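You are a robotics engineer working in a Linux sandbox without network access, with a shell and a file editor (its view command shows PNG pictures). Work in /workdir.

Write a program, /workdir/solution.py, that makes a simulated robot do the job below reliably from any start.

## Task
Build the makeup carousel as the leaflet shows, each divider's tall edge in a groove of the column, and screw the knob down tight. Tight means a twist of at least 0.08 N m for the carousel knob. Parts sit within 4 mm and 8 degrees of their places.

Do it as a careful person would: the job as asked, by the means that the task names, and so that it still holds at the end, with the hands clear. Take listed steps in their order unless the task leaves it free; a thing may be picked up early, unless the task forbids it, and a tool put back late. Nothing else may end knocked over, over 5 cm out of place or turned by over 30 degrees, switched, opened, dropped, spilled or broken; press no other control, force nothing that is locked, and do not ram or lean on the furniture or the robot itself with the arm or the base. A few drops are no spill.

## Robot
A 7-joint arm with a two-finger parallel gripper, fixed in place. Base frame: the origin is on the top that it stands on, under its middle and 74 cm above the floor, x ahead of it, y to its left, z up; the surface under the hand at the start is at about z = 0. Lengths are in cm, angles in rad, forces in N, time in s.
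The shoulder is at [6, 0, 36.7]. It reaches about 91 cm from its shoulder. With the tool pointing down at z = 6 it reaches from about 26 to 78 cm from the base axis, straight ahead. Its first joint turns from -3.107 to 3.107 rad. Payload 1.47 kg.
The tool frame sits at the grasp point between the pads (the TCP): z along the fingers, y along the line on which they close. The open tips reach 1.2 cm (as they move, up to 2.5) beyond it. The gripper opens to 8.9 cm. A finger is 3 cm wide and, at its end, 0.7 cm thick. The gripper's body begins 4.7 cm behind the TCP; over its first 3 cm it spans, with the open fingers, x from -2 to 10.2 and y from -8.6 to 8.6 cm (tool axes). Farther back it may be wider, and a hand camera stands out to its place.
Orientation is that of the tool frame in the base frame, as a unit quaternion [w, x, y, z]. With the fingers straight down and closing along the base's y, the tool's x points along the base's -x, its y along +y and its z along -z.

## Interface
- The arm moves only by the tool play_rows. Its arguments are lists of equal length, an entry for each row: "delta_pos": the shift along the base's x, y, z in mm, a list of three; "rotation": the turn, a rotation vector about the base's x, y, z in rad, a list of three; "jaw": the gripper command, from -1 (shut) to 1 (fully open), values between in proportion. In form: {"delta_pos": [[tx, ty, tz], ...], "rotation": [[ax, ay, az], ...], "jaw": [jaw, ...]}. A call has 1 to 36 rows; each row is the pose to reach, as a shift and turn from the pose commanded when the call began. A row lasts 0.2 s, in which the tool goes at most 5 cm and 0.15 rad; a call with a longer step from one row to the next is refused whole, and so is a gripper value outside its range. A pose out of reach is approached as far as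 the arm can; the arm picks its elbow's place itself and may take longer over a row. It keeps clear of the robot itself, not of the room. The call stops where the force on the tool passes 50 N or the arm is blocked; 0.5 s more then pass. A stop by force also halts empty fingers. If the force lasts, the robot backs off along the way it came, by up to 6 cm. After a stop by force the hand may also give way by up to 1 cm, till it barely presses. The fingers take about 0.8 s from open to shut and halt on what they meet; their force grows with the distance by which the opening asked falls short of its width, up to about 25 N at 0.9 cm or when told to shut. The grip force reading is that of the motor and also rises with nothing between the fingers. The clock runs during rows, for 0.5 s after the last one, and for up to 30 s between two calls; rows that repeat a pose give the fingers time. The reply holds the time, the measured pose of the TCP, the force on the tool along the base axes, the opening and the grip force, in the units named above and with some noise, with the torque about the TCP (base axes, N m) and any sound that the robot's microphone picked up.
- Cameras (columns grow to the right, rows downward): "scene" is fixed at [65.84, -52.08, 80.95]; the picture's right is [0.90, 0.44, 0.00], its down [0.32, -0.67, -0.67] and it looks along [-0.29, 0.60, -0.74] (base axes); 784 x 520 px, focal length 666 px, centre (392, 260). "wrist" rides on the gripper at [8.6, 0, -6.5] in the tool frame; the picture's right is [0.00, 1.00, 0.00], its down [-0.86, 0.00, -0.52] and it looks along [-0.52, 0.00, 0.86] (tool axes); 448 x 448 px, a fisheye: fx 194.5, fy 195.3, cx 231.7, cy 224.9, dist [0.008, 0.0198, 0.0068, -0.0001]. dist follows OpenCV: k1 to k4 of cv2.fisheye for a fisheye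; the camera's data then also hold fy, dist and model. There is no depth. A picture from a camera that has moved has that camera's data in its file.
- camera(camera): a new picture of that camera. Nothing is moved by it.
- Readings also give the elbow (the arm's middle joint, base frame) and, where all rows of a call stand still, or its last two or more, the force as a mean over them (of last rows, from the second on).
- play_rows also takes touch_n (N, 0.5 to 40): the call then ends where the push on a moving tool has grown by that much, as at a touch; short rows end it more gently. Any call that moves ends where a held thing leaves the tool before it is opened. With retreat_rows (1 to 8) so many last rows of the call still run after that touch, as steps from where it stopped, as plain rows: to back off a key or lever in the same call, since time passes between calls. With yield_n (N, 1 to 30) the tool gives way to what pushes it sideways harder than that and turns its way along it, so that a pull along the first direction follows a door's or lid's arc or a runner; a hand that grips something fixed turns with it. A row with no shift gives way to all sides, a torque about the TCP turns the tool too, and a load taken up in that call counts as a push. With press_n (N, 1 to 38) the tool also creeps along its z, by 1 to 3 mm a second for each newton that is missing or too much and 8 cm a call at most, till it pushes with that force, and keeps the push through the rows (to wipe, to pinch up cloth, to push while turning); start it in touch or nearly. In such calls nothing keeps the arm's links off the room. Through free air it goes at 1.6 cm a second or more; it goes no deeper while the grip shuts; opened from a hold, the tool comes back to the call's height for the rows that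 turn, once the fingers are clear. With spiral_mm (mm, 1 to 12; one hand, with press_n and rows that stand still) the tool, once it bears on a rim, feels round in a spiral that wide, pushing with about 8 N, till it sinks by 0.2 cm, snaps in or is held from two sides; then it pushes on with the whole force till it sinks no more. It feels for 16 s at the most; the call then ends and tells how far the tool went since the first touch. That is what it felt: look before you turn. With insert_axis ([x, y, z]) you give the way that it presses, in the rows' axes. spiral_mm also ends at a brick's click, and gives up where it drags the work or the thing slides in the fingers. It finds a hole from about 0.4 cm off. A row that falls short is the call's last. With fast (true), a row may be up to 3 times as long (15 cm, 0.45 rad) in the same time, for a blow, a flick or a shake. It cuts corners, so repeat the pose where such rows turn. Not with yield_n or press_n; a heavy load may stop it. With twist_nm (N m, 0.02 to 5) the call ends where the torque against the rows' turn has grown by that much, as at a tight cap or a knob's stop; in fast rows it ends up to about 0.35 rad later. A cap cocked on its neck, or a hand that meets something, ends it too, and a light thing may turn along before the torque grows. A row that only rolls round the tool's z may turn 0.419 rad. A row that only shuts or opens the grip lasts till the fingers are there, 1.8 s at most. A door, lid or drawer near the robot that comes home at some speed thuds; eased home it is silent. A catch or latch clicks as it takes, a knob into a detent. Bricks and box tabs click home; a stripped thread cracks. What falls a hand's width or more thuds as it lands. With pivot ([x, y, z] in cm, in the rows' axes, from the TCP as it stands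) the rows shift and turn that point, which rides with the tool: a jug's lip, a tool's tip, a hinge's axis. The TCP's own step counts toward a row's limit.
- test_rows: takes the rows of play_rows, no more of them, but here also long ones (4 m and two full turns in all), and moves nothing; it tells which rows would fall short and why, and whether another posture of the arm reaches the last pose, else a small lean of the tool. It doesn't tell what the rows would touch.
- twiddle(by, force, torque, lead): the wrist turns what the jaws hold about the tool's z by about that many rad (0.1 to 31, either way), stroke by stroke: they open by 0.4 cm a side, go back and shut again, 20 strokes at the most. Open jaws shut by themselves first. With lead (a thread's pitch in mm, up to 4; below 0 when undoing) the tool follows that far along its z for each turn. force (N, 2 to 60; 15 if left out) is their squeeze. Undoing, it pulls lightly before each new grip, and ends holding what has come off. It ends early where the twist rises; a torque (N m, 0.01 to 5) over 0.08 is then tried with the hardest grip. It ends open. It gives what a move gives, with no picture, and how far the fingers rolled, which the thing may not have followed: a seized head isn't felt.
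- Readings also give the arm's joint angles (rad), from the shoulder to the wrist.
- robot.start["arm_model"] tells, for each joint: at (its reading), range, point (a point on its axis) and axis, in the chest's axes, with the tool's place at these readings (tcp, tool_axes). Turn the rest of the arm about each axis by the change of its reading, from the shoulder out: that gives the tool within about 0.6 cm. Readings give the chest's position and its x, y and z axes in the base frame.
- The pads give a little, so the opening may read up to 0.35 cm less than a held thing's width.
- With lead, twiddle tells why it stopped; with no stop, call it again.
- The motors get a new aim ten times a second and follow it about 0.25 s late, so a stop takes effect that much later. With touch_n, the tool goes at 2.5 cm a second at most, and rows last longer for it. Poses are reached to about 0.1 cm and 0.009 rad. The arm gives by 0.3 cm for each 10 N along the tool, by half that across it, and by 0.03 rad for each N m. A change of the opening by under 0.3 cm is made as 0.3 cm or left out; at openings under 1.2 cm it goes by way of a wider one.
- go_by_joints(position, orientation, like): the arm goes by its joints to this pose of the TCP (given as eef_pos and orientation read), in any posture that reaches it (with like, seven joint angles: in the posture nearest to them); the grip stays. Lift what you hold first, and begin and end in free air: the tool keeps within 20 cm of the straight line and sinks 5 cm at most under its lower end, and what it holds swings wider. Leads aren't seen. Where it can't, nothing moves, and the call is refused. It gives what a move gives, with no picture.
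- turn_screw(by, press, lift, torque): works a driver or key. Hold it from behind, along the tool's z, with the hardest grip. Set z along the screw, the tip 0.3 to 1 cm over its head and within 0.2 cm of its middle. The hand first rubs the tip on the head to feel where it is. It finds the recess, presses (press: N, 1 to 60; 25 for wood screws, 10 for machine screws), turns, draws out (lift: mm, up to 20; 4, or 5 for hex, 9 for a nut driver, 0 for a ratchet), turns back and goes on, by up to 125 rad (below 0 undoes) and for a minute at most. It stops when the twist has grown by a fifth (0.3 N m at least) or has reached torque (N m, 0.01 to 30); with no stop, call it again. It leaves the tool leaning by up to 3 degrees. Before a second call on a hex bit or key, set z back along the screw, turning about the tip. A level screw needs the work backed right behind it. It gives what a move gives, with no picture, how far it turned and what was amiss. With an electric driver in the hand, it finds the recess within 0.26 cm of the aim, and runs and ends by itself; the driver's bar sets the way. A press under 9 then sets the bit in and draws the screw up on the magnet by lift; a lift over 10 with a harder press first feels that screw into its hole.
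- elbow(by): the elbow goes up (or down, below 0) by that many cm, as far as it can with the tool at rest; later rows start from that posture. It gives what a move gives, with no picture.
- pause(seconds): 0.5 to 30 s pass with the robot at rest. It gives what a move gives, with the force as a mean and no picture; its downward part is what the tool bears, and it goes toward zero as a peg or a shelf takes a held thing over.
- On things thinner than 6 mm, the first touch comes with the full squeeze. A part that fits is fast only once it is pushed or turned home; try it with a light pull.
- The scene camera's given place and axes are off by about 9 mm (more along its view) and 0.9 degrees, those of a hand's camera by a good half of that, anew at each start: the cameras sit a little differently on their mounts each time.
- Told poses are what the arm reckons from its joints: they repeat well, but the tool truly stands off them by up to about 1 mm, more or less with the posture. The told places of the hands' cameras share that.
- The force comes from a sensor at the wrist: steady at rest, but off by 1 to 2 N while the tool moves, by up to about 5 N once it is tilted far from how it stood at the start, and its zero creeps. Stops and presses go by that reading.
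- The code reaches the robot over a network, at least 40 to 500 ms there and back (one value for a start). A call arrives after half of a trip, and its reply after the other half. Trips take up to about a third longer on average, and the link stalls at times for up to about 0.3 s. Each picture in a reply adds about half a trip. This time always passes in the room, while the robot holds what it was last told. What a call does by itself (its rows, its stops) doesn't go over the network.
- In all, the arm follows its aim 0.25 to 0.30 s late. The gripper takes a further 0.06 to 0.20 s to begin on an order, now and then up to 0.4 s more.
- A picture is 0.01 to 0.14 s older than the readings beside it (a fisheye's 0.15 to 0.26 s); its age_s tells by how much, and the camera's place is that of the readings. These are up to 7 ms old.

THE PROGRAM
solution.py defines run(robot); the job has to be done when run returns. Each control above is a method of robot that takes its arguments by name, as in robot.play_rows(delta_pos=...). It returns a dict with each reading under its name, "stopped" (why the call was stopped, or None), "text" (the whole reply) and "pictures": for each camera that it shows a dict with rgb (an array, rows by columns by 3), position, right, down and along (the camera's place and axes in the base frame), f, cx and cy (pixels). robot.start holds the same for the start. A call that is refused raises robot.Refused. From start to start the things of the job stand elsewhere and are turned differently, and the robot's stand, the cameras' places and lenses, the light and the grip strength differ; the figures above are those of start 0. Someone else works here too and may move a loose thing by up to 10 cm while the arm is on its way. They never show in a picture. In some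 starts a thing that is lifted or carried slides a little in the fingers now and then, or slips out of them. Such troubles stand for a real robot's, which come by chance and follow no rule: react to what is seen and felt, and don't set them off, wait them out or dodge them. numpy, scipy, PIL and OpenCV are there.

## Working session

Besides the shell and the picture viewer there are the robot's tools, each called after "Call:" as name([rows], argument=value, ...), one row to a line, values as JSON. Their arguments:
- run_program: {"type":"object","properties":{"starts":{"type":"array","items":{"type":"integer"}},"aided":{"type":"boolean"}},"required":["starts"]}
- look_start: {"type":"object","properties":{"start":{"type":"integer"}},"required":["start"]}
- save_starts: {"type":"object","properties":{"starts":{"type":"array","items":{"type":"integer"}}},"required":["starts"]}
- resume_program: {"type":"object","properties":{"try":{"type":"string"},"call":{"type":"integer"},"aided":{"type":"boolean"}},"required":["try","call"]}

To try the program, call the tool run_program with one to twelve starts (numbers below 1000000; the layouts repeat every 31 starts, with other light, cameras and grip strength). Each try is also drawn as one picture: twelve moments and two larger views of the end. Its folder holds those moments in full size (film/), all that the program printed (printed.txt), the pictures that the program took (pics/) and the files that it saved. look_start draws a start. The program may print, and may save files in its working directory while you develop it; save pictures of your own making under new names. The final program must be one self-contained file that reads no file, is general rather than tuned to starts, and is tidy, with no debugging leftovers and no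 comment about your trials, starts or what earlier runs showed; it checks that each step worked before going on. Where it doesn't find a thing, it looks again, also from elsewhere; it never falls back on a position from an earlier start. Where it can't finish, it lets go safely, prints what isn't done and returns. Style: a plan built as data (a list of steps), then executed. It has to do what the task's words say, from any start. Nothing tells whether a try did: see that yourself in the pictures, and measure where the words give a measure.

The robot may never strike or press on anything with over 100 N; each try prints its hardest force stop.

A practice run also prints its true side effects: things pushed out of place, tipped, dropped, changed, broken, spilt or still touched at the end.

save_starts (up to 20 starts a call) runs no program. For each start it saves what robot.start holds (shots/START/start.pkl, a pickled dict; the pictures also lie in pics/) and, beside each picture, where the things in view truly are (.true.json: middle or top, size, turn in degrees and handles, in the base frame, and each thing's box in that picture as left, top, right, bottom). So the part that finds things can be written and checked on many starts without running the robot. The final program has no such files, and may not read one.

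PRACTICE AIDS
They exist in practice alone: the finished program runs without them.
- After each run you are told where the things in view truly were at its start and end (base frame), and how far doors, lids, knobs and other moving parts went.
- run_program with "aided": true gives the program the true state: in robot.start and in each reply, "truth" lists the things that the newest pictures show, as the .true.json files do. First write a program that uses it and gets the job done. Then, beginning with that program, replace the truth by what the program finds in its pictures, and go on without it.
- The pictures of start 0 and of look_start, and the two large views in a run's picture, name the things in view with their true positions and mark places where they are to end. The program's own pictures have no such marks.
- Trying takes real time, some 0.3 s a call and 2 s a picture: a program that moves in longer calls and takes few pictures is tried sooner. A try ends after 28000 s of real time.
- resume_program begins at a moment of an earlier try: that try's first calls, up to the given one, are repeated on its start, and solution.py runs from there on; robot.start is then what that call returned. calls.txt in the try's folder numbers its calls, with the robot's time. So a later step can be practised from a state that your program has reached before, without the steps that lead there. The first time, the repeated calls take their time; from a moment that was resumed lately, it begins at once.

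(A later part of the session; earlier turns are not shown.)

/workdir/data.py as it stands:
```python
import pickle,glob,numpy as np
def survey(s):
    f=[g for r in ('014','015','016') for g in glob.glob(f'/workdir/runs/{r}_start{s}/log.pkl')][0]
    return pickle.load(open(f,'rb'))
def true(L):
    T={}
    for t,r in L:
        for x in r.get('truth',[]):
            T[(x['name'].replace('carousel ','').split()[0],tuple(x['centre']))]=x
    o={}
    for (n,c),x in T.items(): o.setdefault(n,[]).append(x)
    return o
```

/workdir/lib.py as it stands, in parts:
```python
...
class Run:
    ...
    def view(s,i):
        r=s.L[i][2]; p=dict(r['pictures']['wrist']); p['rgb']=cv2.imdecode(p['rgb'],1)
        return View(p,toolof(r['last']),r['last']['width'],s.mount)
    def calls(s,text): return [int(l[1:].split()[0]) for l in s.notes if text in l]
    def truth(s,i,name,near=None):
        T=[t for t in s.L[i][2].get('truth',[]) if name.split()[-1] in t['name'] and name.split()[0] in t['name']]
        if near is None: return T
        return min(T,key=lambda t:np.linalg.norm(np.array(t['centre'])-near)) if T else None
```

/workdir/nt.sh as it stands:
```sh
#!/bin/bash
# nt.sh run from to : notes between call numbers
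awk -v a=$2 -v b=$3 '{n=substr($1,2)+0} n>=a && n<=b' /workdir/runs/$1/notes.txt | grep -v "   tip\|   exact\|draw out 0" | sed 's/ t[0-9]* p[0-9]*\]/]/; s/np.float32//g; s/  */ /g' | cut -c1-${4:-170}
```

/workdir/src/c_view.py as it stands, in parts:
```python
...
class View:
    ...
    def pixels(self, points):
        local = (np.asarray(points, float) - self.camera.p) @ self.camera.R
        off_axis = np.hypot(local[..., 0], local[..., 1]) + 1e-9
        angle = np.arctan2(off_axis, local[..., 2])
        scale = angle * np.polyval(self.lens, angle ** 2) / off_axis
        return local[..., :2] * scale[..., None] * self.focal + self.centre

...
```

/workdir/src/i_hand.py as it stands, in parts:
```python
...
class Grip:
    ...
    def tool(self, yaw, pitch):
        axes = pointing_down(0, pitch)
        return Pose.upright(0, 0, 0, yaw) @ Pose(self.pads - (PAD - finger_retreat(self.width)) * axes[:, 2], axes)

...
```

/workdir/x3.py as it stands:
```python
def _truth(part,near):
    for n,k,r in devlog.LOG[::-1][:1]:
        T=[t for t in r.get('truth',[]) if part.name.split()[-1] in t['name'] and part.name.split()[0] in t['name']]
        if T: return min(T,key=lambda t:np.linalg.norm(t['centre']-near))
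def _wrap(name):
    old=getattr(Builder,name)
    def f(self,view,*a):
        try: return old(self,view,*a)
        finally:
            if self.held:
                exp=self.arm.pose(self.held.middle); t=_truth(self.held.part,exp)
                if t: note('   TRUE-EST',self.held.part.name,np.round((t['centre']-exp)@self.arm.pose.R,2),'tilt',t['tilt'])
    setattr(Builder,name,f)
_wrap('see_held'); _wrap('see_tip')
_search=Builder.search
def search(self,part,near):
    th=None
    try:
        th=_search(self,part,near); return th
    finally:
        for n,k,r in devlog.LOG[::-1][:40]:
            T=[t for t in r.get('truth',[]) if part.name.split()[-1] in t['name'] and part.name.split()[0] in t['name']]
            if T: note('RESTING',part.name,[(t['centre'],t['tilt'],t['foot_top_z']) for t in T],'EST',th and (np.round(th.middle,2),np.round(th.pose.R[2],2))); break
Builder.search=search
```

```bash
cd /workdir && cat src/i_hand.py
```

```text
# ---------------------------------------------------------------- taking and putting down

PAD = 1.4                                   # from the TCP to the middle of the shut pads
PITCHES = np.arange(-20, 20) * np.pi / 20
ALL_ROUND = np.arange(28) * np.pi / 14
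LEANING = 0.17                              # of a divider that is stood against the large dish


@dataclass(eq=False)
class Grip:
    """A way to hold a part. The tool's yaws are in the part's frame, and the pads' middle turns with them."""
    part: Part
    yaws: list
    pads: tuple
    opening: float
    width: float
    builds: bool = True     # whether the part can be built in from this grip

    def tool(self, yaw, pitch):
        axes = pointing_down(0, pitch)
        return Pose.upright(0, 0, 0, yaw) @ Pose(self.pads - (PAD - finger_retreat(self.width)) * axes[:, 2], axes)

    @property
    def advance(self):
        """How far the fingertips move ahead as they close."""
        return finger_retreat(self.opening) - finger_retreat(self.width)


GRIPS = [
    Grip(LARGE_DISH, ALL_ROUND, (0, 9.35, 1.7), 2.4, 0.44),
    Grip(LARGE_DISH, ALL_ROUND, (0, -9.35, 1.7), 2.4, 0.44),
    Grip(COLUMN, ALL_ROUND, (0, 0, 8.1), 5.6, 3.96),
    Grip(COLUMN, ALL_ROUND, (0, 0, 1.9), 5.6, 3.96),
    Grip(DIVIDER, [np.pi], (-3.6, 0, 7.0), 2.2, 0.40),
    Grip(DIVIDER, [0], (3.6, 0, 7.0), 2.2, 0.40, builds=False),
    Grip(DIVIDER, [np.pi / 2], (0, -4.1, 3.8), 8.9, 8.2, builds=False),
    Grip(DIVIDER, [-np.pi / 2], (0, 4.1, 3.8), 8.9, 8.2, builds=False),
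    Grip(SMALL_DISH, ALL_ROUND, (0, 5.95, 1.7), 2.4, 0.56),
    Grip(SMALL_DISH, ALL_ROUND, (0, -5.95, 1.7), 2.4, 0.56),
    Grip(KNOB, ALL_ROUND, (0, 0, 2.3), 4.4, 2.96),
]


@dataclass(eq=False)
class Grasp:
    """A grip on a thing as it lies."""
    grip: Grip
    tool: Pose              # in the part's frame
    pitch: float            # of the tool when the part is upright
    final: bool = False     # whether the part is built in from it, or put down first
    grazing: bool = False   # whether the fingertips go right down to what the part lies on


def way_out(tool):
    """The steepest direction in which the open fingers leave a part."""
    return unit(UP - tool.R[2, 1] * tool.R[:, 1])


def putting_pitch(grasp):
    """The tool's pitch for putting the part down: upright if the hand allows it, else on its side, or None."""
    corners, hand = grasp.tool.inverse()(grasp.grip.part.corners), hand_points(grasp.grip.width)
    for quarter in (0, 1, -1) if grasp.grip.width > 1 else (0,):
        pitch = wrap(grasp.pitch + quarter * np.pi / 2)
        true_pitch = pitch - LEANING * (grasp.grip.width > 8 and not quarter)
        up = pointing_down(0, true_pitch)[2]
        if -0.8 < true_pitch < 1.3 and (hand @ up).min() > (corners @ up).min():
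            return pitch
    return None


class Handler(Scout):
    """Takes things, keeps track of them in the hand and puts them down."""

    def __init__(self, robot):
        super().__init__(robot)
        self.grasp = None
        self.misses = 0             # failed attempts at the present step
        self.block_leeway = 4.0     # how far the dividers' block may still be moved

    # -- choosing a grasp

    def conceivable_grasps(self, thing):
        """(cost, grasp) for all that the arm can reach, cheapest first."""
        options = []
        for grip in (grip for grip in GRIPS if grip.part is thing.part):
            for yaw, pitch in itertools.product(grip.yaws, PITCHES):
                grasp = Grasp(grip, grip.tool(yaw, pitch), pitch)
                tool = thing.pose @ grasp.tool
                if lean_of(tool) > 1.0 or not self.room.suits_arm(tool) or overreach(tool.shifted(4 * UP)):
                    continue
                grasp.final = grip.builds and abs(pitch) < 0.5 and (thing.standing or thing.part.colour != "gold")
                chance = self.random.uniform(0, 0.3 * self.misses)
                options.append((0.1 * abs(twist_of(tool)) + 3 * lean_of(tool) + 4 * (not grasp.final) + chance, grasp))
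        return sorted(options, key=lambda option: option[0])

    def fit_fingers(self, thing, grasp):
        """Draws a grasp back until the fingertips are free; tells whether they still reach the part."""
        tool = thing.pose @ grasp.tool
        back, tip = way_out(tool), finger_points(grasp.grip.opening)[0] + grasp.grip.advance * UP
        tips = tool(np.vstack([tip, tip * [1, -1, 1]]))
        depth = ((tool([0, 0, PAD - finger_retreat(grasp.grip.width)]) - tips) @ back).max()
        for rise in np.arange(0, depth, 0.05):
            points = tips + rise * back
            if min(self.room.clearance(points, [thing]), thing.gaps(points).min() - 0.15, points[:, 2].min()) > 0.07:
                grasp.tool = thing.pose.inverse() @ tool.shifted(rise * back)
                grasp.grazing = depth - rise < 0.5
                return not grasp.grazing or grasp.grip.width > 8
        return False

    def choose_grasp(self, thing):
        """The grasp that gets on with the job best and leaves the hand the most room, or None."""
        best, best_score = None, -np.inf
        for cost, grasp in self.conceivable_grasps(thing):
            if 3 - cost < best_score:
                break
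            if not self.fit_fingers(thing, grasp):
                continue
            tool, hand = thing.pose @ grasp.tool, hand_points(grasp.grip.opening)
            points = np.vstack([tool(hand) + rise * way_out(tool) for rise in (0, 2, 4, 8)])
            room = self.room.clearance(points, [thing])
            own = thing.gaps(points) - np.tile(np.where(hand[:, 2] < -4, 0.7, 0.1), 4)
            pitch = grasp.pitch if grasp.final else putting_pitch(grasp)
            if pitch is not None and min(room, own.min(), points[:, 2].min()) > 0.05:
                score = min(room, 3) - 0.5 / (room + 0.1) - cost - 5 * (abs(pitch - grasp.pitch) > 1) - 0.5 * abs(pitch)
                if score > best_score:
                    best, best_score = grasp, score
        note("grasp", thing.part.name, round(best_score, 2), *([best.grip.pads, round(best.pitch, 2), best.final, best.grazing, "twist", round(twist_of(thing.pose @ best.tool), 2)] if best else []))  #dev
        return best

    # -- taking

    def loose(self, part):
        """The loose parts of that kind, fallen ones first, then the nearest; one on the carousel comes alone."""
        room = self.room
        if all(thing.part is not part for thing in room.loose):
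            room.add(self.search(part, room.foot.p))
        things = sorted((thing for thing in room.loose if thing.part is part),
                        key=lambda thing: (thing.standing, thing.pose.p[2], flat(thing.middle - SHOULDER)))
        return [thing for thing in things if flat(thing.middle - room.foot.p) < 11] or things

    def find_again(self, thing):
        self.room.loose.remove(thing)
        self.room.add(self.search(thing.part, thing.middle))

    def expect(self, thing, seen):
        if not seen:
            self.find_again(thing)
            raise Trouble(f"the {thing.part.name} was no longer where it had been")

    def take(self, part):
        """Ends with the part held so that it can be built in."""
        for _ in range(5):
            if self.held is not None and not self.grasp.final:
                self.put_down()
            if self.held is None:
                things = self.loose(part)
                if not any(map(self.pick_up, things)) and not any(map(self.drag, things)):
                    break
            if self.held is not None and self.grasp.final:
                return
        raise Trouble(f"no way was found to take the {part.name}")

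    def pick_up(self, thing):
        """Makes sure of the thing's place from right above, grips it and lifts it; tells whether there is a grasp."""
        arm, part, grasp = self.arm, thing.part, self.choose_grasp(thing)
        if grasp is None:
            return False
        tool = thing.pose @ grasp.tool
        arm.open_to(grasp.grip.opening)
        pose = self.examine(self.look_from(self.sight_pose(thing.middle, tool.R)), thing)
        self.expect(thing, pose is not None)
        if part.radius and thing.standing:
            grasp.tool = Pose(axes=pose.R.T @ thing.pose.R) @ grasp.tool
        thing.pose, tool = pose, pose @ grasp.tool
        back = way_out(tool)
        view = self.look_from(tool.shifted(back * (((thing.corners - tool.p) @ back).max() + 4.6)))
        again = fit_outline([view], part, pose)
        note("hover", np.round(again(part.middle) - thing.middle, 2), round(likeness([view], part, pose), 2))  #dev
        self.expect(thing, flat(again(part.middle) - thing.middle) < 0.5 and likeness([view], part, pose) > 0.3)
        self.close_on(thing, grasp)
        if thing.slotted:
            self.pull_block(thing)
        arm.move(arm.aim.shifted(2.2 * back), 0.6)
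        self.draw_out()
        return True

    def close_on(self, thing, grasp):
        arm, part, tool = self.arm, thing.part, thing.pose @ grasp.tool
        back = way_out(tool)
        if arm.feel(tool.p + back * grasp.grazing * 0.6 - arm.aim.p, 4):
            raise Trouble(f"the fingers met something on the way to the {part.name}")
        if grasp.grazing and arm.feel(-1.3 * back, 3, 0.08):
            arm.move(arm.aim.shifted(back * (grasp.grip.advance + 0.05)))
        arm.open_to(0)
        note("gripped", arm.width, np.round(arm.pose.p - tool.p, 2))  #dev
        if abs(arm.width - grasp.grip.width) > 0.25:
            raise Trouble(f"the fingers did not close on the {part.name}")
        error = np.r_[tool.inverse()(arm.pose.p), turn_between(tool.R, arm.pose.R) @ tool.R]
        self.room.loose.remove(thing)
        self.held, self.grasp = Thing(part, grasp.tool.nudged(error * [1, 0, 1, 0, 1, 0]).inverse()), grasp

    def pull_block(self, handle):
        """Draws the block a little nearer by the gripped divider if another one stands just out of reach."""
        arm, room = self.arm, self.room
        others = [thing for thing in room.loose if thing.slotted]
        nearer = handle.pose.R[:, 1] * np.sign((SHOULDER - handle.middle) @ handle.pose.R[:, 1])

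        def reached(distance):
            shifted = [Thing(DIVIDER, thing.pose.shifted(distance * nearer)) for thing in others]
            return all(any(grasp.final for _, grasp in self.conceivable_grasps(thing)) for thing in shifted)

        distance = next((each for each in np.arange(0, self.block_leeway + 0.5, 0.2) if reached(each - 0.5)), 0)
        distance = min(distance, self.block_leeway)
        corners = np.vstack([thing.corners for thing in room.block + [handle]]) + distance * nearer
        if distance > 0.1 and room.clearance(corners, room.block + others) > 0.5:
            start = arm.pose.p
            arm.feel(distance * nearer, 6, 0.2)
            note("pulled block", np.round(arm.pose.p - start, 2))  #dev
            self.block_leeway -= distance
            for thing in room.block + others:
                thing.pose = thing.pose.shifted((arm.pose.p - start) * [1, 1, 0])

    def draw_out(self):
        """Moves a part that lay under something sideways until the way up is free."""
        start, body = self.arm.aim, self.body()
        for distance, angle in itertools.product(np.arange(0, 14, 1.5), np.arange(0, 2 * np.pi, np.pi / 8)):
            goal = start.shifted(distance * heading(angle))
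            rising = min(self.room.fixture_gaps(goal.shifted(rise * UP)(body)).min() for rise in range(2, 12, 2))
            if rising > min(1.2, 0.8 + distance) and not overreach(goal) and (
                    not distance or min(self.room.clearance(pose(body)) for pose in line(start, goal, 2)) > 0.3):
                note("draw out", distance, angle)  #dev
                return self.arm.move(goal, 1.5) if distance else None

    # -- dragging what can't be gripped where it lies

    def touches(self, thing):
        """Free poses of the shut hand with its fingertips on top of the thing, the best first."""
        hand, options = hand_points(0), []
        for offset in [np.zeros(3)] + [3 * heading(angle) for angle in ALL_ROUND[::4]]:
            plumb_line = (thing.middle + offset) * [1, 1, 0] + np.outer(np.arange(16, 0, -0.1), UP)
            for point, twist, pitch in itertools.product(plumb_line[thing.gaps(plumb_line) < 0][:1],
                                                         np.arange(-2.5, 2.6, 0.5), (0, -0.4, 0.4, -0.8, 0.8)):
                axes = pointing_down(bearing(point) + twist, pitch)
                tool = Pose(point - axes @ [0, 0, 2.45] + UP * (0.3 + 1.5 * abs(pitch)), axes)
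                room = self.room.suits_arm(tool) and min(
                    self.room.clearance(tool(hand) + rise * UP, [thing]) for rise in (0, 4, 8))
                if room > 0.5 and tool(hand)[:, 2].min() > 0:
                    cost = 2 * abs(pitch) + 0.5 * flat(offset) + self.random.uniform(0, 0.2 + 0.3 * self.misses)
                    options.append((cost - min(room, 2), tool))
        return [tool for _, tool in sorted(options, key=lambda option: option[0])]

    def drags(self, thing):
        """Shifts that bring the thing into the open and scrape along few others, the best first."""
        room, points = self.room, thing.pose(surface(thing.part, 100, self.random)[0]) + 0.5 * UP
        points = np.vstack([points[::8], points * [1, 1, 0] + UP * points[:, 2].max()])    # it can climb what it lies on

        def score(shift):
            end = (thing.middle + shift) * [1, 1, 0]
            swept = np.vstack([points + share * shift for share in np.linspace(0.1, 1, 12)])
            scraped = np.mean(room.gaps(swept, [thing]) < 0.4) * flat(shift)
            awkward = max(abs(flat(end - SHOULDER) - 46) - 16, 0) + room.beyond(end)
            space = room.clearance(end + np.outer([1, 4, 8], UP), [thing])
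            return min(space, 11) - 15 * scraped - 0.6 * awkward - 0.1 * flat(shift)

        shifts = sorted((far * heading(angle) for far in (5, 10, 15) for angle in ALL_ROUND), key=score, reverse=True)
        note("drags", [(np.round(s[:2]).tolist(), round(score(s), 1)) for s in shifts[:3]])  #dev
        return shifts[:20]

    def drag(self, thing):
        """Slides a thing into the open under the shut fingertips; tells whether there is a way to."""
        arm, hand, touches = self.arm, hand_points(0), self.touches(thing)[:25]
        for shift, tool in itertools.product(self.drags(thing), touches):
            way = [tool.shifted(share * shift) for share in (1, 0.5, 0.75, 0.25)]
            if all(self.room.suits_arm(pose) and self.room.clearance(pose(hand), [thing]) > 0.3 for pose in way):
                break
        else:
            return False
        note("drag", np.round(shift, 1), np.round(tool.p, 1), np.round(tool.R[:, 2], 2))  #dev
        arm.open_to(0)
        self.travel(tool.shifted(1.5 * UP))
        if arm.feel(-4 * UP, 3, 0.2):
            arm.play(line(arm.aim, arm.aim.shifted(shift), 0.75), press_n=5, touch_n=15, insert_axis=[0, 0, -1])
            arm.aim = arm.pose
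        arm.move(self.lifted(arm.aim), 2)
        self.find_again(thing)
        return True

    # -- holding

    def check_grip(self):
        if abs(self.arm.width - self.grasp.grip.width) > 0.35:
            raise Slipped("it slipped out of the fingers")

    def held_height(self):
        return self.arm.pose(self.held.pose.p)[2]

    # -- putting down

    def free_spot(self, pitch):
        """The tool's pose that rests the held part on a bare patch of the table, within easy reach."""
        room, body = self.room, self.body()
        rest = -(self.held.corners @ pointing_down(0, pitch)[2]).min()
        best, best_score = None, 0
        for away, angle, twist in itertools.product(range(30, 56, 3), np.arange(-1.2, 1.2, 0.08), (-1.2, 1.2)):
            angle += bearing(room.foot.p)
            tool = Pose(SHOULDER + away * heading(angle), pointing_down(angle + twist, pitch)).at_height(rest)
            thing = Thing(self.held.part, tool @ self.held.pose)
            beyond = room.beyond(thing.middle)
            space = min(room.clearance(thing.corners), 9) - 0.5 * beyond - self.random.uniform(0, 0.3 * self.misses)
            if beyond < 4 and space + 4 > best_score and room.suits_arm(tool):
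                hand = min(room.clearance(tool.shifted(rise * UP)(body)) for rise in (0, 5, 10))
                score = space + min(hand, 4) - (thing.part is DIVIDER) * max(abs(wrap(thing.pose.yaw + np.pi - angle)) - 2, 0)
                if hand > 1 and score > best_score:
                    best, best_score = tool, score
        if best is None:
            raise Trouble(f"there is no room to put the {self.held.part.name} down")
        note("spot", np.round(best.p, 1), round(best_score, 1), round(pitch, 2))  #dev
        return best

    def leaning_spot(self):
        """A divider's pose on the table, leaning on the large dish, that the hand gets to and can take it from."""
        room, hand, options = self.room, hand_points(self.grasp.grip.opening), []
        for angle, side in itertools.product(np.arange(0, 2 * np.pi, 0.12), (1, -1)):
            outward = heading(angle)
            axes = turn(LEANING * np.cross(outward, UP)) @ turn(UP * (angle + side * np.pi / 2))
            away = LARGE_DISH.radius + (SEATS[LARGE_DISH] + LARGE_DISH.height) * np.tan(LEANING) + 0.3
            plate = Thing(DIVIDER, Pose(room.foot.p + away * outward + 0.04 * UP - axes @ (DIVIDER.middle * [1, 0, 0]), axes))
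            tool = plate.pose @ self.held.pose.inverse()
            tools = [tool.shifted(out * outward + rise * UP) for out, rise in ((0, 0), (0, 6), (3, 0), (3, 6), (3, 12))]
            if abs(twist_of(tool)) > 2.5 or tool(hand)[:, 2].min() < 0.2 or not all(map(room.suits_arm, tools)):
                continue
            space = min(room.clearance(plate.corners + 3 * outward, [FOOT]), *(room.clearance(each(hand)) for each in tools))
            wrist = room.clearance(wrist_of(tool)[None])
            cost = abs(abs(twist_of(tool)) - 1.2) + 0.1 * flat(tool.p - self.arm.aim.p) + self.random.uniform(0, 0.5 * self.misses)
            if space > 0.3 and wrist > 7:
                options.append((cost - min(space, 2) - 0.3 * min(wrist, 14), plate))
        for _, plate in sorted(options, key=lambda option: option[0])[:12]:
            grasp = self.choose_grasp(plate)
            if grasp and grasp.final:
                return plate.pose
        return None

    def lean_on_dish(self, pose):
        """Stands the held divider against the large dish: on its own it would topple as the fingers open."""
        arm, tool = self.arm, pose @ self.held.pose.inverse()
        outward = unit((pose(DIVIDER.middle) - self.room.foot.p) * [1, 1, 0])
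        self.travel(tool.shifted(3 * outward + 3 * UP))
        arm.feel(-4.5 * UP, 2.5, 0.15)
        if self.grasp.grip.width < 1:
            arm.press(12)       # brings its whole lower edge down, should it have turned in the fingers
        clear = arm.pose.p[2] + 0.3
        arm.move(arm.aim.shifted(1.5 * UP))
        arm.move(arm.aim.at_height(clear))
        arm.feel(-3 * outward, 2.5, 0.2)
        arm.feel(-0.6 * UP, 2, 0.08)
        self.check_grip()
        note("put down leaning", np.round(arm.pose.p - tool.p, 2), "twist", round(twist_of(tool), 1))  #dev
        return pose

    def rest_on_table(self, pitch, upright):
        arm = self.arm
        self.travel(self.free_spot(pitch).shifted(3 * UP))
        self.check_grip()
        arm.feel(-4.5 * UP, 2.5, 0.15)
        self.check_grip()
        pose = arm.pose @ self.held.pose
        note("put down", np.round(pose.p, 2), np.round(pose.R[2], 3))  #dev
        return Pose.upright(*pose.p[:2], 0, pose.yaw) if upright else rested(self.held.part, pose)

    def put_down(self):
        """Rests the held part, upright if the grasp allows it, to be taken anew."""
        part, pitch = self.held.part, putting_pitch(self.grasp)
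        pitch = self.grasp.pitch if pitch is None else pitch
        upright = abs(pitch - self.grasp.pitch) < 1
        spot = self.leaning_spot() if upright and part is DIVIDER else None
        self.room.add(Thing(part, self.rest_on_table(pitch, upright) if spot is None else self.lean_on_dish(spot)))
        self.release()

    def release(self):
        """Opens the fingers and draws them up, clear of the part."""
        arm, self.held = self.arm, None
        arm.open_to(self.grasp.grip.opening)
        arm.move(arm.aim.shifted(4 * way_out(arm.aim)), 1.6)
        arm.move(self.lifted(arm.aim))
```

```bash
cd /workdir && cat src/j_build.py
```

```text
# ---------------------------------------------------------------- building

KNOB_TIGHT = 13.05
LEAD, TIGHTENING = 1.25, 0.15               # of the thread, in mm and N m
ROD_WIDTH = 0.78
COLUMN_TOP = SEATS[COLUMN] + COLUMN.height
HOLE_TOP = {LARGE_DISH: 0.4, SMALL_DISH: 0.8}
GROOVE_BOTTOM = 0.88                        # from the rod's axis
GROOVE_PECKS = [(1.3, 0)] * 3 + [(1.6, beside) for beside in (0, 0.08, -0.08, 0.16, -0.16)]
ROD_PECKS = [radius * heading(2 * np.pi * k / count) for radius, count in ((0, 1), (0.18, 6), (0.36, 10)) for k in range(count)]


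class Builder(Handler):
    """Puts the parts on the carousel."""

    def built(self, part):
        return [thing for thing in self.room.built if thing.part is part]

    # -- seeing

    def top_disc(self):
        return [thing for thing in self.room.carousel() if thing.part.radius > 5][-1]

    def see_carousel(self, view):
        """Updates the carousel's place from a view from above; tells whether it is there."""
        room, disc = self.room, self.top_disc()
        view = view.without([view.tool(self.held.corners)] if self.held else [])
        pose = fit_outline([view], disc.part, disc.pose)
        pose, share = fit_rim(view, disc.part, pose, FLOATING[:3] if room.built else SLIDING)
        note("carousel", disc.part.name, np.round(pose.p - disc.pose.p, 2), round(share, 2), round(likeness([view], disc.part, pose), 2))  #dev
        if share < 0.55 or likeness([view], disc.part, pose) < 0.2 or abs(pose.p[2] - disc.pose.p[2]) > 0.7:
            return False
        room.foot = Pose(pose.p * [1, 1, 0])
        tip, share = fit_rim(view, ROD_TIP, room.foot)  #dev
        note("   tip", np.round(tip.p - room.foot.p, 2), round(share, 2))  #dev
        if self.built(COLUMN) and not self.built(SMALL_DISH):
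            column = self.built(COLUMN)[0]
            pose, share = fit_column(view, room.foot @ column.pose)
            note("   column", np.round(pose.p - room.foot.p, 2), round(np.degrees(wrap(pose.yaw - column.pose.yaw)), 1), round(share, 2))  #dev
            if share < 0.6:
                return False
            room.foot = Pose(pose.p * [1, 1, 0])
            spin = Pose.upright(0, 0, 0, pose.yaw - column.pose.yaw)
            for thing in room.built:
                thing.pose = spin @ thing.pose
        return True

    def find_carousel(self):
        """Looks for the carousel anew, by its widest disc."""
        room = self.room
        disc = room.carousel()[min(len(room.built), 1)]
        for station in [room.foot.p, *self.stations()]:
            views = self.survey(station, 36)
            views = [view.without([view.tool(self.held.corners)] if self.held else []) for view in views]
            for pose in self.spot(views, disc.part, 30, disc.pose.p[2]):
                room.foot = Pose(pose.p * [1, 1, 0])
                return
        raise Trouble("the carousel was not found")

    def look_at_carousel(self, axes, height=SIGHT_HEIGHT):
        """A view from straight over the rod, after which the carousel's place is known exactly."""
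        for _ in range(3):
            view = self.look_from(self.sight_pose(self.room.foot.p, axes, height))
            before = self.room.foot.p
            if not self.see_carousel(view):
                self.find_carousel()
            elif flat(self.room.foot.p - before) < 0.5:
                return view
        raise Trouble("the carousel does not look as it should")

    def see_held(self, view):
        """Updates the place of the held round part in the hand."""
        self.check_grip()
        part, held = self.held.part, self.held.pose
        if part in HOLE_TOP:
            hole = held([0, 0, HOLE_TOP[part]])
            ray = find_hole(view, view.tool(hole))
            if ray is None:
                raise Trouble(f"the hole of the {part.name} is not to be seen")
            eye, ray = view.tool.inverse()(view.camera.p), ray @ view.tool.R
            self.held.pose = held.shifted(eye + ray * (hole[1] - eye[1]) / ray[1] - hole)
        else:
            pose, share = fit_held(view, part, view.tool @ held)
            note("   pictured", np.round(view.tool.inverse()(pose.p) - held.p, 2), round(share, 2), np.round(np.degrees(turn_between(held.R, view.tool.R.T @ pose.R)), 1))  #dev
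            if share > 0.7 and 0.3 < np.linalg.norm(pose.p - view.tool(held.p)) < 2.8:
                self.held.pose = view.tool.inverse() @ pose
        note("held", part.name, np.round(self.held.pose.p, 2), np.round(self.held.pose.p - held.p, 2))  #dev

    def see_tip(self, view, height=None):
        """Updates the held divider's place from its lower corner, whose height may be known; tells by how much."""
        self.check_grip()
        pose, eye = view.tool @ self.held.pose, view.camera.p
        ray = find_tip(view, pose)
        if ray is None:
            raise Trouble("the divider's corner is not to be seen")
        if height is None and (pose.p - eye) @ pose.R[:, 0] < 3:
            height = pose.p[2] - 2.5    # a slide can't be seen from right over the edge, so a long one is assumed
        elif height is None:
            height = min(eye[2] + ray[2] * ((pose.p - eye) @ pose.R[:, 0]) / (ray @ pose.R[:, 0]), pose.p[2])
        corner = eye + ray * (height - eye[2]) / ray[2]
        note("tip", np.round((corner - pose.p) @ pose.R, 2))  #dev
        self.held.pose = Pose(view.tool.inverse()(corner), self.held.pose.R)
        return np.linalg.norm(corner - pose.p)

    def confirm(self, thing):
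        """Looks from the side of the hand whether a part just let go sits in its place, and enters it as built."""
        room, part = self.room, thing.part
        pose = room.foot @ thing.pose
        yaws = [self.arm.aim.yaw] if part.radius else pose.yaw + np.array([1, -1]) * np.pi / 2
        yaw = min(yaws, key=lambda yaw: abs(wrap(yaw - bearing(pose.p))))
        self.arm.open_to(8.9)
        view = self.look_from(self.free_pose(Pose(pose(part.middle), pointing_down(yaw)).at_height(pose.p[2] + part.height + 7)))
        if part.colour == "white":
            seen, share = fit_rim(view, part, fit_outline([view], part, pose), FLOATING[:3])
        else:
            seen = fit_outline([view], part, pose, np.c_[[UP, pose.R[:, 0]], np.zeros((2, 3))][:1 + (part is DIVIDER)])
        note("confirm", part.name, np.round((seen.p - pose.p) @ pose.R, 2), round(likeness([view], part, seen), 2))  #dev
        return flat(seen.p - pose.p) < 0.5 and -0.7 < seen.p[2] - pose.p[2] < 0.3 and likeness([view], part, seen) > 0.2

    def leave(self, thing):
        """Lets go of a part on the carousel and enters it as built if it is seen to sit in its place."""
        self.release()
        if not self.confirm(thing):
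            self.room.add(self.search(thing.part, self.room.foot.p))
            raise Trouble(f"the {thing.part.name} does not sit in its place")
        self.room.built.append(thing)

    # -- putting parts on

    def choose_seat(self, yaws, offset=0.0):
        """Of the given directions of the held part on the carousel, the one that suits the arm best."""
        def score(yaw):
            seat = Pose.upright(*self.room.foot.p[:2], SEATS[self.held.part], yaw) @ Pose([offset, 0, 0])
            tools = [seat.at_height(z) @ self.held.pose.inverse() for z in (seat.p[2], 8, CARRY_HEIGHT) if z >= seat.p[2]]
            room = min(self.room.clearance(tool(hand), [FOOT]) for tool in tools)
            twist = abs(twist_of(tools[0]))
            return min(room, 4) - 0.3 * twist - 10 * (twist > MAX_TWIST) - 10 * max(abs(overreach(tool)) for tool in tools)

        hand = hand_points(self.grasp.grip.opening)
        return max(yaws, key=score)

    def holding_at(self, point, yaw):
        """The tool's pose with the held part upright at that point."""
        return Pose.upright(*point, yaw) @ self.held.pose.inverse()

    def lower(self, seat, margin):
        """Lowers the held part along its guide to the seat, easing off sideways loads and pushing harder if it sticks."""
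        arm, hanging = self.arm, self.arm.force
        for force in (5, 7, 9, 12, 15):
            if not arm.feel(-UP * (self.held_height() - seat + margin), force) or self.held_height() < seat + 0.25:
                break
            arm.play([arm.aim])
            note("   load", round(self.held_height(), 2), np.round(arm.force - hanging, 1))  #dev
            arm.play([arm.aim.shifted((arm.force - hanging) * [0.03, 0.03, 0])])

    def is_caught(self):
        """Whether the rod keeps the held part from moving sideways."""
        arm, start = self.arm, self.arm.aim
        caught = [arm.feel(start.p + 0.4 * side * start.R[:, 1] - arm.aim.p, 2.5, 0.05) for side in (1, -1)]
        note("caught", caught)  #dev
        arm.move(start)
        return all(caught)

    def find_rod(self, yaw):
        """Pecks about over the rod's tip until the held part's hole takes it."""
        arm, part = self.arm, self.held.part
        for index, peck in enumerate(ROD_PECKS):
            if index % 6 == 0:
                self.see_held(arm.look())
            over = self.room.foot.p + peck + UP * (ROD_TIP.height + 0.8)
            arm.settle(self.held.pose.p, over, self.holding_at(over, yaw).R)
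            arm.feel(-UP * 2.1, 3.5, 0.12)
            self.check_grip()
            note("entry", np.round(peck, 2), round(self.held_height(), 2))  #dev
            if self.is_caught() if part is KNOB else self.held_height() < ROD_TIP.height - 0.8:
                return
        raise Trouble(f"the {part.name} does not go onto the rod")

    def thread_on(self, part):
        """Puts a round part over the rod and lowers it onto its seat."""
        arm, room = self.arm, self.room
        self.take(part)
        turns = np.add.outer(GROOVES, [0, -0.3, 0.3]).ravel() if part is COLUMN else np.arange(0, 2 * np.pi, 0.2)
        yaw = self.choose_seat(bearing(room.foot.p) + np.pi + turns)
        self.see_held(self.look_at_carousel(self.holding_at(room.foot.p, yaw).R))
        if part is LARGE_DISH and self.space_for_dish(room.foot) < 0.3:
            raise Trouble("there is no room round the foot")
        self.travel(self.holding_at(room.foot.p + UP * CARRY_HEIGHT, yaw))
        with contextlib.suppress(Slipped):      # it may have slid into its place
            self.find_rod(yaw)
            if part in HOLE_TOP:
                self.lower(SEATS[part], 0.4)
            else:
                arm.press(10 if part is COLUMN else 6)
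            note("seat", round(self.held_height(), 2), arm.force)  #dev
            if self.held_height() > SEATS[part] + 0.8:
                raise Trouble(f"the {part.name} did not go down to its seat")
        self.leave(Thing(part, Pose.upright(0, 0, SEATS[part], yaw)))

    def find_groove(self, groove):
        """Brings the held divider's lower corner into the groove that lies at that angle round the column."""
        arm, column = self.arm, self.built(COLUMN)[0]

        def above(out, beside=0.0):
            yaw = column.pose.yaw + groove
            return self.holding_at(Pose.upright(*self.room.foot.p, yaw)([out, beside, COLUMN_TOP + 1.5]), yaw)

        self.look_at_carousel(above(0).R)
        touched = None
        for out, beside in GROOVE_PECKS:
            self.travel(above(4.0))
            view = arm.look()
            slide = self.see_tip(view, None if touched is None else COLUMN_TOP + view.tool.p[2] - touched)
            if not self.see_carousel(view):
                raise Trouble("the carousel is no longer where it was")
            arm.move(above(4.0))
            gauging = touched is None and slide > 0.7    # then the corner's height is first felt beside the groove
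            entry = above(1.2, 0.9) if gauging else above(out, beside)
            arm.settle(self.held.pose.p, entry(self.held.pose.p), entry.R, 0.2 if gauging else 0.025)
            blocked = arm.feel(-UP * (3.2 + slide * gauging), 3.5, 0.15)
            self.check_grip()
            note("entry", gauging, beside, round(self.held_height(), 2), blocked)  #dev
            if not blocked and not gauging:
                return
            touched = arm.pose.p[2] if blocked else None
        raise Trouble("the divider does not go into the groove")

    def slot_in(self, part):
        """Slides a divider down a free groove of the column, tall edge first."""
        arm, room, column = self.arm, self.room, self.built(COLUMN)[0]
        self.take(part)
        free = [angle for angle in GROOVES
                if all(abs(wrap(column.pose.yaw + angle - thing.pose.yaw)) > 1 for thing in self.built(DIVIDER))]
        groove = self.choose_seat(column.pose.yaw + np.array(free), GROOVE_BOTTOM) - column.pose.yaw
        self.find_groove(groove)
        seat = Pose.upright(0, 0, SEATS[part], column.pose.yaw + groove) @ Pose([GROOVE_BOTTOM, 0, 0])
        with contextlib.suppress(Slipped):      # it may have slid into its place
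            self.lower(SEATS[LARGE_DISH] + LARGE_DISH.height + 1.0, 0)
            note("down", round(self.held_height(), 2))  #dev
            arm.feel(-1.3 * seat.R[:, 0], 2, 0.05)
            note("pushed", round(flat(arm.pose(self.held.pose.p) - room.foot.p), 2))  #dev
            self.lower(SEATS[part], 1.2)
            note("seat", round(self.held_height(), 2))  #dev
            if self.held_height() > SEATS[part] + 1.2:
                raise Trouble("the divider did not go down to its seat")
        self.leave(Thing(part, seat))

    def screw_down(self, part):
        """Turns the knob until it stops with the twist asked for, and looks whether it has gone down."""
        arm, room, knob = self.arm, self.room, self.built(part)[0]
        axes = pointing_down(bearing(room.foot.p))
        self.look_at_carousel(axes, 22)
        arm.open_to(5.4)
        self.travel(Pose(room.foot.p + UP * (SEATS[part] + 3.6), axes))
        if self.misses:
            arm.twiddle(by=-4, force=15, lead=-LEAD)
        stopped = any(arm.twiddle(by=20, force=15, torque=TIGHTENING, lead=LEAD) for _ in range(4))
        arm.open_to(5.4)
        arm.move(arm.aim.shifted(5 * UP), 1.2)
        if not (self.confirm(Thing(part, knob.pose.at_height(KNOB_TIGHT))) and stopped):
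            raise Trouble("the knob is not tight")

    # -- making room

    def space_for_dish(self, foot):
        rims = np.vstack([circle(radius, height)[0] for radius in (8.3, LARGE_DISH.radius) for height in (2, 4.6, 9)])
        return self.room.clearance(foot(rims), [FOOT] + [thing for thing in self.room.loose if thing.part is LARGE_DISH])

    def shift_foot(self):
        """Takes the foot by its rod and sets it just far enough aside for the large dish to go down round it."""
        arm, room = self.arm, self.room

        def score(shift):
            halfway, end = (self.space_for_dish(room.foot.shifted(share * shift)) for share in (0.5, 1))
            return min(end, 3) + 10 * min(halfway + 1.5, 0) - 0.25 * flat(shift)

        shift = max((far * heading(angle) for far in range(2, 13) for angle in ALL_ROUND), key=score)
        note("shift foot", np.round(shift, 1), round(self.space_for_dish(room.foot), 2), round(score(shift), 2))  #dev
        hand = hand_points(3) + [0, 0, -10.5]
        axes = max((pointing_down(bearing(room.foot.p) + twist) for twist in (0, 1, -1, 2, -2)),
                   key=lambda axes: min(room.clearance(Pose(room.foot.p, axes)(hand), [FOOT]), 3))
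        arm.open_to(3)
        self.look_at_carousel(axes)
        self.travel(Pose(room.foot.p + 10.5 * UP, axes))
        arm.open_to(0)
        with contextlib.suppress(Slipped):
            if abs(arm.width - ROD_WIDTH) < 0.25:
                arm.move(arm.aim.shifted(0.6 * UP), 0.3)
                arm.feel(shift, 5)
                arm.feel(-UP, 3, 0.1)
        room.foot = Pose(arm.pose.p * [1, 1, 0])
        arm.open_to(3)
        self.look_at_carousel(axes)

    def make_room(self):
        """Sees to it that the large dish will go down round the foot, and that the knob can be taken after that."""
        room = self.room
        cramped = self.space_for_dish(room.foot) < 0.8
        if self.held is not None and (cramped or self.held.part is KNOB):
            self.put_down()
        if cramped:
            self.shift_foot()
        for knob in [thing for thing in room.loose if thing.part is KNOB and self.held is None]:
            if flat(knob.middle - room.foot.p) < 16 and room.fixture_gaps(knob.middle[None] + 3 * UP) < 9:
                if self.pick_up(knob):
                    self.put_down()

    def begin_with(self, part):
        self.make_room()
        self.thread_on(part)

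    # -- when things go wrong

    def recover(self, trouble):
        """Gets the hand clear; looks for a part that has fallen, and has one that keeps failing taken anew."""
        arm = self.arm
        self.misses += 1
        if self.held is None:
            arm.open_to(arm.width + 1.5)
            arm.move(self.lifted(arm.aim), 2)
            if self.misses % 2 == 0:
                self.look_at_carousel(pointing_down(bearing(self.room.foot.p)), 22)
        elif isinstance(trouble, Slipped):
            lost = Thing(self.held.part, arm.pose @ self.held.pose)
            self.release()
            self.room.add(self.search(lost.part, lost.middle))
        else:
            arm.move(self.lifted(arm.aim), 1.5)
            self.grasp.final &= self.held.part.colour != "gold" and self.misses % 3 > 0

    def carry_out(self, title, action, part):
        """Tries a step until it works or has failed too often."""
        self.misses, trouble = 0, None
        while True:
            try:
                if trouble:
                    self.recover(trouble)
                note("STEP", title)  #dev
                return action(self, part)
            except (Trouble, self.arm.robot.Refused) as latest:
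                print(f"{title}: {latest}")
                note("TROUBLE", latest)  #dev
                trouble = latest
                if self.misses >= 12:
                    raise

    def give_up(self):
        """Puts down what is held, if need be right where the hand is, and gets the hand clear."""
        arm = self.arm
        with contextlib.suppress(Trouble, arm.robot.Refused):
            if self.held is not None:
                self.put_down()
        with contextlib.suppress(Trouble, arm.robot.Refused):
            if self.held is not None:
                arm.feel(-UP * arm.pose.p[2], 3)
                self.release()
            arm.move(self.lifted(arm.aim), 2)


PLAN = [
    ("put the large dish over the rod", Builder.begin_with, LARGE_DISH),
    ("put the column over the rod", Builder.thread_on, COLUMN),
    ("put the first divider in a groove", Builder.slot_in, DIVIDER),
    ("put the second divider in a groove", Builder.slot_in, DIVIDER),
    ("put the third divider in a groove", Builder.slot_in, DIVIDER),
    ("put the small dish over the rod", Builder.thread_on, SMALL_DISH),
    ("set the knob on the rod", Builder.thread_on, KNOB),
    ("screw the knob down tight", Builder.screw_down, KNOB),
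]


def run(robot):
    builder = Builder(robot)
    steps = list(PLAN)
    try:
        builder.get_bearings()
        while steps:
            builder.carry_out(*steps[0])
            steps.pop(0)
    except (Trouble, robot.Refused) as trouble:
        builder.give_up()
        print(f"Stopping because {trouble}. Not done: {'; '.join(title for title, _, _ in steps)}.")
    else:
        print("The carousel is built and its knob is tight.")
```

```bash
cd /workdir && cat lib.py | head -80; cat x4.py; cat pv.py; cat t.tmp.py; ls runs | tail -12
```

```text
from data import *; from mont import mont
import glob as _g
for _f in sorted(_g.glob('/workdir/src/*.py')): exec(compile(open(_f).read(),_f,'exec'))
from dev import q2R
def toolof(r): return Pose(r['eef_pos'],q2R(r['orientation']))
def views(L,tags,mount=np.zeros(6)):
    return [View(r['pictures']['wrist'],toolof(r['last']),r['last']['width'],mount) for t,r in L if t in tags]
def tpose(t,part):
    y=np.radians(t['yaw']); P=Pose.upright(*t['centre'][:2],t['foot_top_z'][0],y)
    if part is DIVIDER: P=P@Pose([-4.1,0,0])
    return P
def draw(v,items,scale=2,img=None):
    im=cv2.resize((v.rgb if img is None else np.dstack([img*255]*3)).astype(np.uint8)[...,::-1],None,fx=scale,fy=scale,interpolation=cv2.INTER_CUBIC)
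    for P in items:
        for u in v.pixels(P): cv2.circle(im,tuple(np.round(((u+.5)*scale-.5)*16).astype(int).tolist()),12,(0,255,0),-1,cv2.LINE_AA,4)
    return im
import re as _re
class Run:
    def __init__(s,name):
        s.name=name; s.L=pickle.load(open(f'/workdir/runs/{name}/log.pkl','rb')); s.notes=open(f'/workdir/runs/{name}/notes.txt').read().split('\n')
        m=[l for l in s.notes if '] fine [' in l]
        s.mount=np.array(m[-1].split('fine [')[1].split(']')[0].split(),float) if m else np.zeros(6)
    def view(s,i):
        r=s.L[i][2]; p=dict(r['pictures']['wrist']); p['rgb']=cv2.imdecode(p['rgb'],1)
        return View(p,toolof(r['last']),r['last']['width'],s.mount)
    def calls(s,text): return [int(l[1:].split()[0]) for l in s.notes if text in l]
    def truth(s,i,name,near=None):
        T=[t for t in s.L[i][2].get('truth',[]) if name.split()[-1] in t['name'] and name.split()[0] in t['name']]
        if near is None: return T
        return min(T,key=lambda t:np.linalg.norm(np.array(t['centre'])-near)) if T else None
exec(open('/workdir/x3.py').read())
import json,zlib
JOB=json.load(open('/workdir/tmp/job.json'))
def run(robot):
    """practice harness: lets go of a part on purpose and sees whether the recovery gets it back"""
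    B=Builder(robot); arm=B.arm
    rng=np.random.default_rng(zlib.crc32(robot.start['pictures']['wrist']['rgb'].tobytes())+JOB.get('seed',0))
    try:
        B.get_bearings()
        k=JOB['step']
        for st in PLAN[:k]: B.carry_out(*st)
        part=PLAN[k][2]; src=B.loose(part)[0].middle
        if JOB.get('only'):
            first=B.loose(part)[0]; others=[t for t in B.room.loose if t.part is part and t is not first]; ol=B.loose
            B.loose=lambda p: [t for t in ol(p) if t not in others] or [B.room.add(B.search(p,B.room.foot.p)) or B.room.loose[-1]]
        for n in range(JOB['n']+1):
            B.carry_out('hold %d'%n,Builder.take,part)
            hide=[]
            if n: print('recovered',n,B.misses); note('RECOVERED',n)
            if n==JOB['n']: break
            try:
                if n and JOB.get('home',1):
                    B.travel(B.free_pose(home))
                else: home=arm.aim
                top=B.lifted(arm.aim); z=rng.uniform(home.p[2]+5,top.p[2])
                off=rng.normal(0,1,3)*[1,1,0]*rng.choice(JOB.get('off',[.15,.5,2]))
                arm.move(top); arm.move(Pose(top.p+off,turn(rng.normal(0,JOB.get('tilt',.02),3))@top.R).at_height(z if flat(off)<.5 else top.p[2]))
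                note('DROP at',np.round(off,1),round(arm.pose(B.held.pose.p)[2],1))
                arm.open_to(arm.width+.6)
            except Slipped: pass
            B.misses=0
            try: B.recover(Slipped())
            except Trouble as e: print('recover:',e); note('TROUBLE',e)
        if JOB.get('finish'):
            for st in PLAN[k:k+JOB['finish']]: B.carry_out(*st)
            print('finished')
    except (Trouble,robot.Refused) as e: print('GAVE UP',e)
"""pv.py out cols scale run:call[:crop] ... -> montage of logged wrist pictures"""
import sys,pickle,cv2,numpy as np
def pic(run,i,cam='wrist'):
    L=pickle.load(open(f'/workdir/runs/{run}/log.pkl','rb'))
    return cv2.imdecode(L[i][2]['pictures'][cam]['rgb'],1)[...,::-1]
if __name__=='__main__':
    cols,scale=int(sys.argv[1]),float(sys.argv[2]); ims=[]
    for a in sys.argv[3:]:
        p=a.split(':'); im=pic(p[0],int(p[1]))
        if len(p)>2: x0,y0,x1,y1=map(int,p[2].split(',')); im=im[y0:y1,x0:x1]
        ims.append(cv2.resize(im,None,fx=scale,fy=scale,interpolation=cv2.INTER_CUBIC))
    while len(ims)%cols: ims.append(ims[0]*0)
    cv2.imwrite('/workdir/tmp/o.png',np.vstack([np.hstack(ims[i:i+cols]) for i in range(0,len(ims),cols)]))
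from lib import *
import glob,os
ims=[]
for name in ['035_start12','035_start29','035_start19','035_start6']:
    R=Run(name)
    for i in R.calls('examine knob')[:9]:
        v=R.view(i); T=R.truth(i,'knob',v.tool.p)
        if not T: continue
        c=np.round(v.pixels(np.array(T['centre']))).astype(int)
        im=cv2.resize(v.rgb[c[1]-22:c[1]+22,c[0]-22:c[0]+22].astype(np.uint8)[...,::-1],(132,132),interpolation=cv2.INTER_CUBIC)
        cv2.putText(im,f"{name[-2:]}:{i} t{T['tilt']}",(2,12),0,.4,(255,255,255)); ims.append(im)
while len(ims)%9: ims.append(ims[0]*0)
cv2.imwrite('tmp/o.png',np.vstack([np.hstack(ims[i:i+9]) for i in range(0,len(ims),9)]))
033_start70
033_start83
034_start0
034_start12
034_start21
034_start25
034_start26
034_start29
035_start12
035_start19
035_start29
035_start6
```

```bash
cd /workdir && ./nt.sh 035_start6 370 450 170 | head -70
```

```text
[373] hover [ 0.04 -0. -0. ] 0.85
[375] gripped 2.96 [ 0.01 -0.02 0. ]
[378] DROP at [ 0.1 0.2 -0. ] 13.1
[379] << play_rows heard: thud
[392] matches [((0.96), [14.2, -6.1, 1.9], (-0.97)), ((0.95), [14.1, -6.1, 1.2], (0.97)), ((0.95), [14.2, -6.1, 1.9], (-0.98))]
[401] matches [((0.9), [14.1, -6.0, 1.8], (-1.0)), ((0.89), [14.2, -6.1, 1.6], (1.0)), ((0.89), [13.9, -5.9, 1.1], (0.99))]
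[401] RESTING knob [([20.3, -8.2, 14.8], 1, [13.1, 16.5])] EST (array([14.07, -6.03, 1.65]), array([-0., 0., -1.]))
[401] STEP hold 1
[401] grasp knob -inf
[401] drags [([12.0, -9.0], (6.5)), ([14.0, -7.0], (6.4)), ([9.0, -12.0], (4.6))]
[401] TROUBLE no way was found to take the knob
[403] STEP hold 1
[403] grasp knob -inf
[403] drags [([12.0, -9.0], (6.5)), ([14.0, -7.0], (6.4)), ([9.0, -12.0], (4.6))]
[403] TROUBLE no way was found to take the knob
[406] straighten 0.4
[410] carousel small dish [ 0.08 -0.01 0.02] 0.99 0.93
[410] STEP hold 1
[410] grasp knob -inf
[410] drags [([12.0, -9.0], (6.5)), ([14.0, -7.0], (6.4)), ([9.0, -12.0], (4.6))]
[410] TROUBLE no way was found to take the knob
[412] STEP hold 1
[412] grasp knob -inf
[412] drags [([12.0, -9.0], (6.5)), ([14.0, -7.0], (6.4)), ([9.0, -12.0], (4.6))]
[412] TROUBLE no way was found to take the knob
[417] carousel small dish [-0.02 -0.02 0.02] 1.0 0.92
[417] STEP hold 1
[417] grasp knob -inf
[417] drags [([12.0, -9.0], (6.5)), ([14.0, -7.0], (6.4)), ([9.0, -12.0], (4.6))]
[417] TROUBLE no way was found to take the knob
[419] STEP hold 1
[419] grasp knob -inf
[419] drags [([12.0, -9.0], (6.5)), ([14.0, -7.0], (6.4)), ([9.0, -12.0], (4.6))]
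[419] TROUBLE no way was found to take the knob
[424] carousel small dish [-0. 0. 0.02] 1.0 0.92
[424] STEP hold 1
[424] grasp knob -inf
[424] drags [([12.0, -9.0], (6.5)), ([14.0, -7.0], (6.4)), ([9.0, -12.0], (4.6))]
[424] TROUBLE no way was found to take the knob
[426] STEP hold 1
[426] grasp knob -inf
[426] drags [([12.0, -9.0], (6.5)), ([14.0, -7.0], (6.4)), ([9.0, -12.0], (4.6))]
[426] TROUBLE no way was found to take the knob
[431] carousel small dish [-0. -0. 0.02] 1.0 0.92
[431] STEP hold 1
[431] grasp knob -inf
[431] drags [([12.0, -9.0], (6.5)), ([14.0, -7.0], (6.4)), ([9.0, -12.0], (4.6))]
[431] TROUBLE no way was found to take the knob
[433] STEP hold 1
[433] grasp knob -inf
[433] drags [([12.0, -9.0], (6.5)), ([14.0, -7.0], (6.4)), ([9.0, -12.0], (4.6))]
[433] TROUBLE no way was found to take the knob
[438] carousel small dish [0. 0. 0.02] 1.0 0.92
[438] STEP hold 1
[438] grasp knob -inf
[438] drags [([12.0, -9.0], (6.5)), ([14.0, -7.0], (6.4)), ([9.0, -12.0], (4.6))]
[438] TROUBLE no way was found to take the knob
[440] STEP hold 1
[440] grasp knob -inf
[440] drags [([12.0, -9.0], (6.5)), ([14.0, -7.0], (6.4)), ([9.0, -12.0], (4.6))]
[440] TROUBLE no way was found to take the knob
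[445] carousel small dish [-0. 0. 0.02] 1.0 0.92
[445] STEP hold 1
[445] grasp knob -inf
[445] drags [([12.0, -9.0], (6.5)), ([14.0, -7.0], (6.4)), ([9.0, -12.0], (4.6))]
[445] TROUBLE no way was found to take the knob
```

```bash
cd /workdir && cat > t.tmp.py <<'E'
from lib import *
import glob,os
ims=[]
for name in ['035_start12','035_start29','035_start19','035_start6']:
    R=Run(name)
    for i in R.calls('examine knob')[:9]:
        v=R.view(i); T=R.truth(i,'knob',v.tool.p)
        if not T: continue
        c=np.round(v.pixels(np.array(T['centre']))).astype(int)
        if c.min()<25 or c.max()>420: continue
        im=cv2.resize(v.rgb[c[1]-22:c[1]+22,c[0]-22:c[0]+22].astype(np.uint8)[...,::-1],(176,176),interpolation=cv2.INTER_CUBIC)
        cv2.putText(im,f"{name[-2:]}:{i} t{T['tilt']}",(2,12),0,.4,(255,255,255)); ims.append(im)
while len(ims)%7: ims.append(ims[0]*0)
cv2.imwrite('tmp/o.png',np.vstack([np.hstack(ims[i:i+7]) for i in range(0,len(ims),7)]))
E
python t.tmp.py
```

```text
(no output)
```

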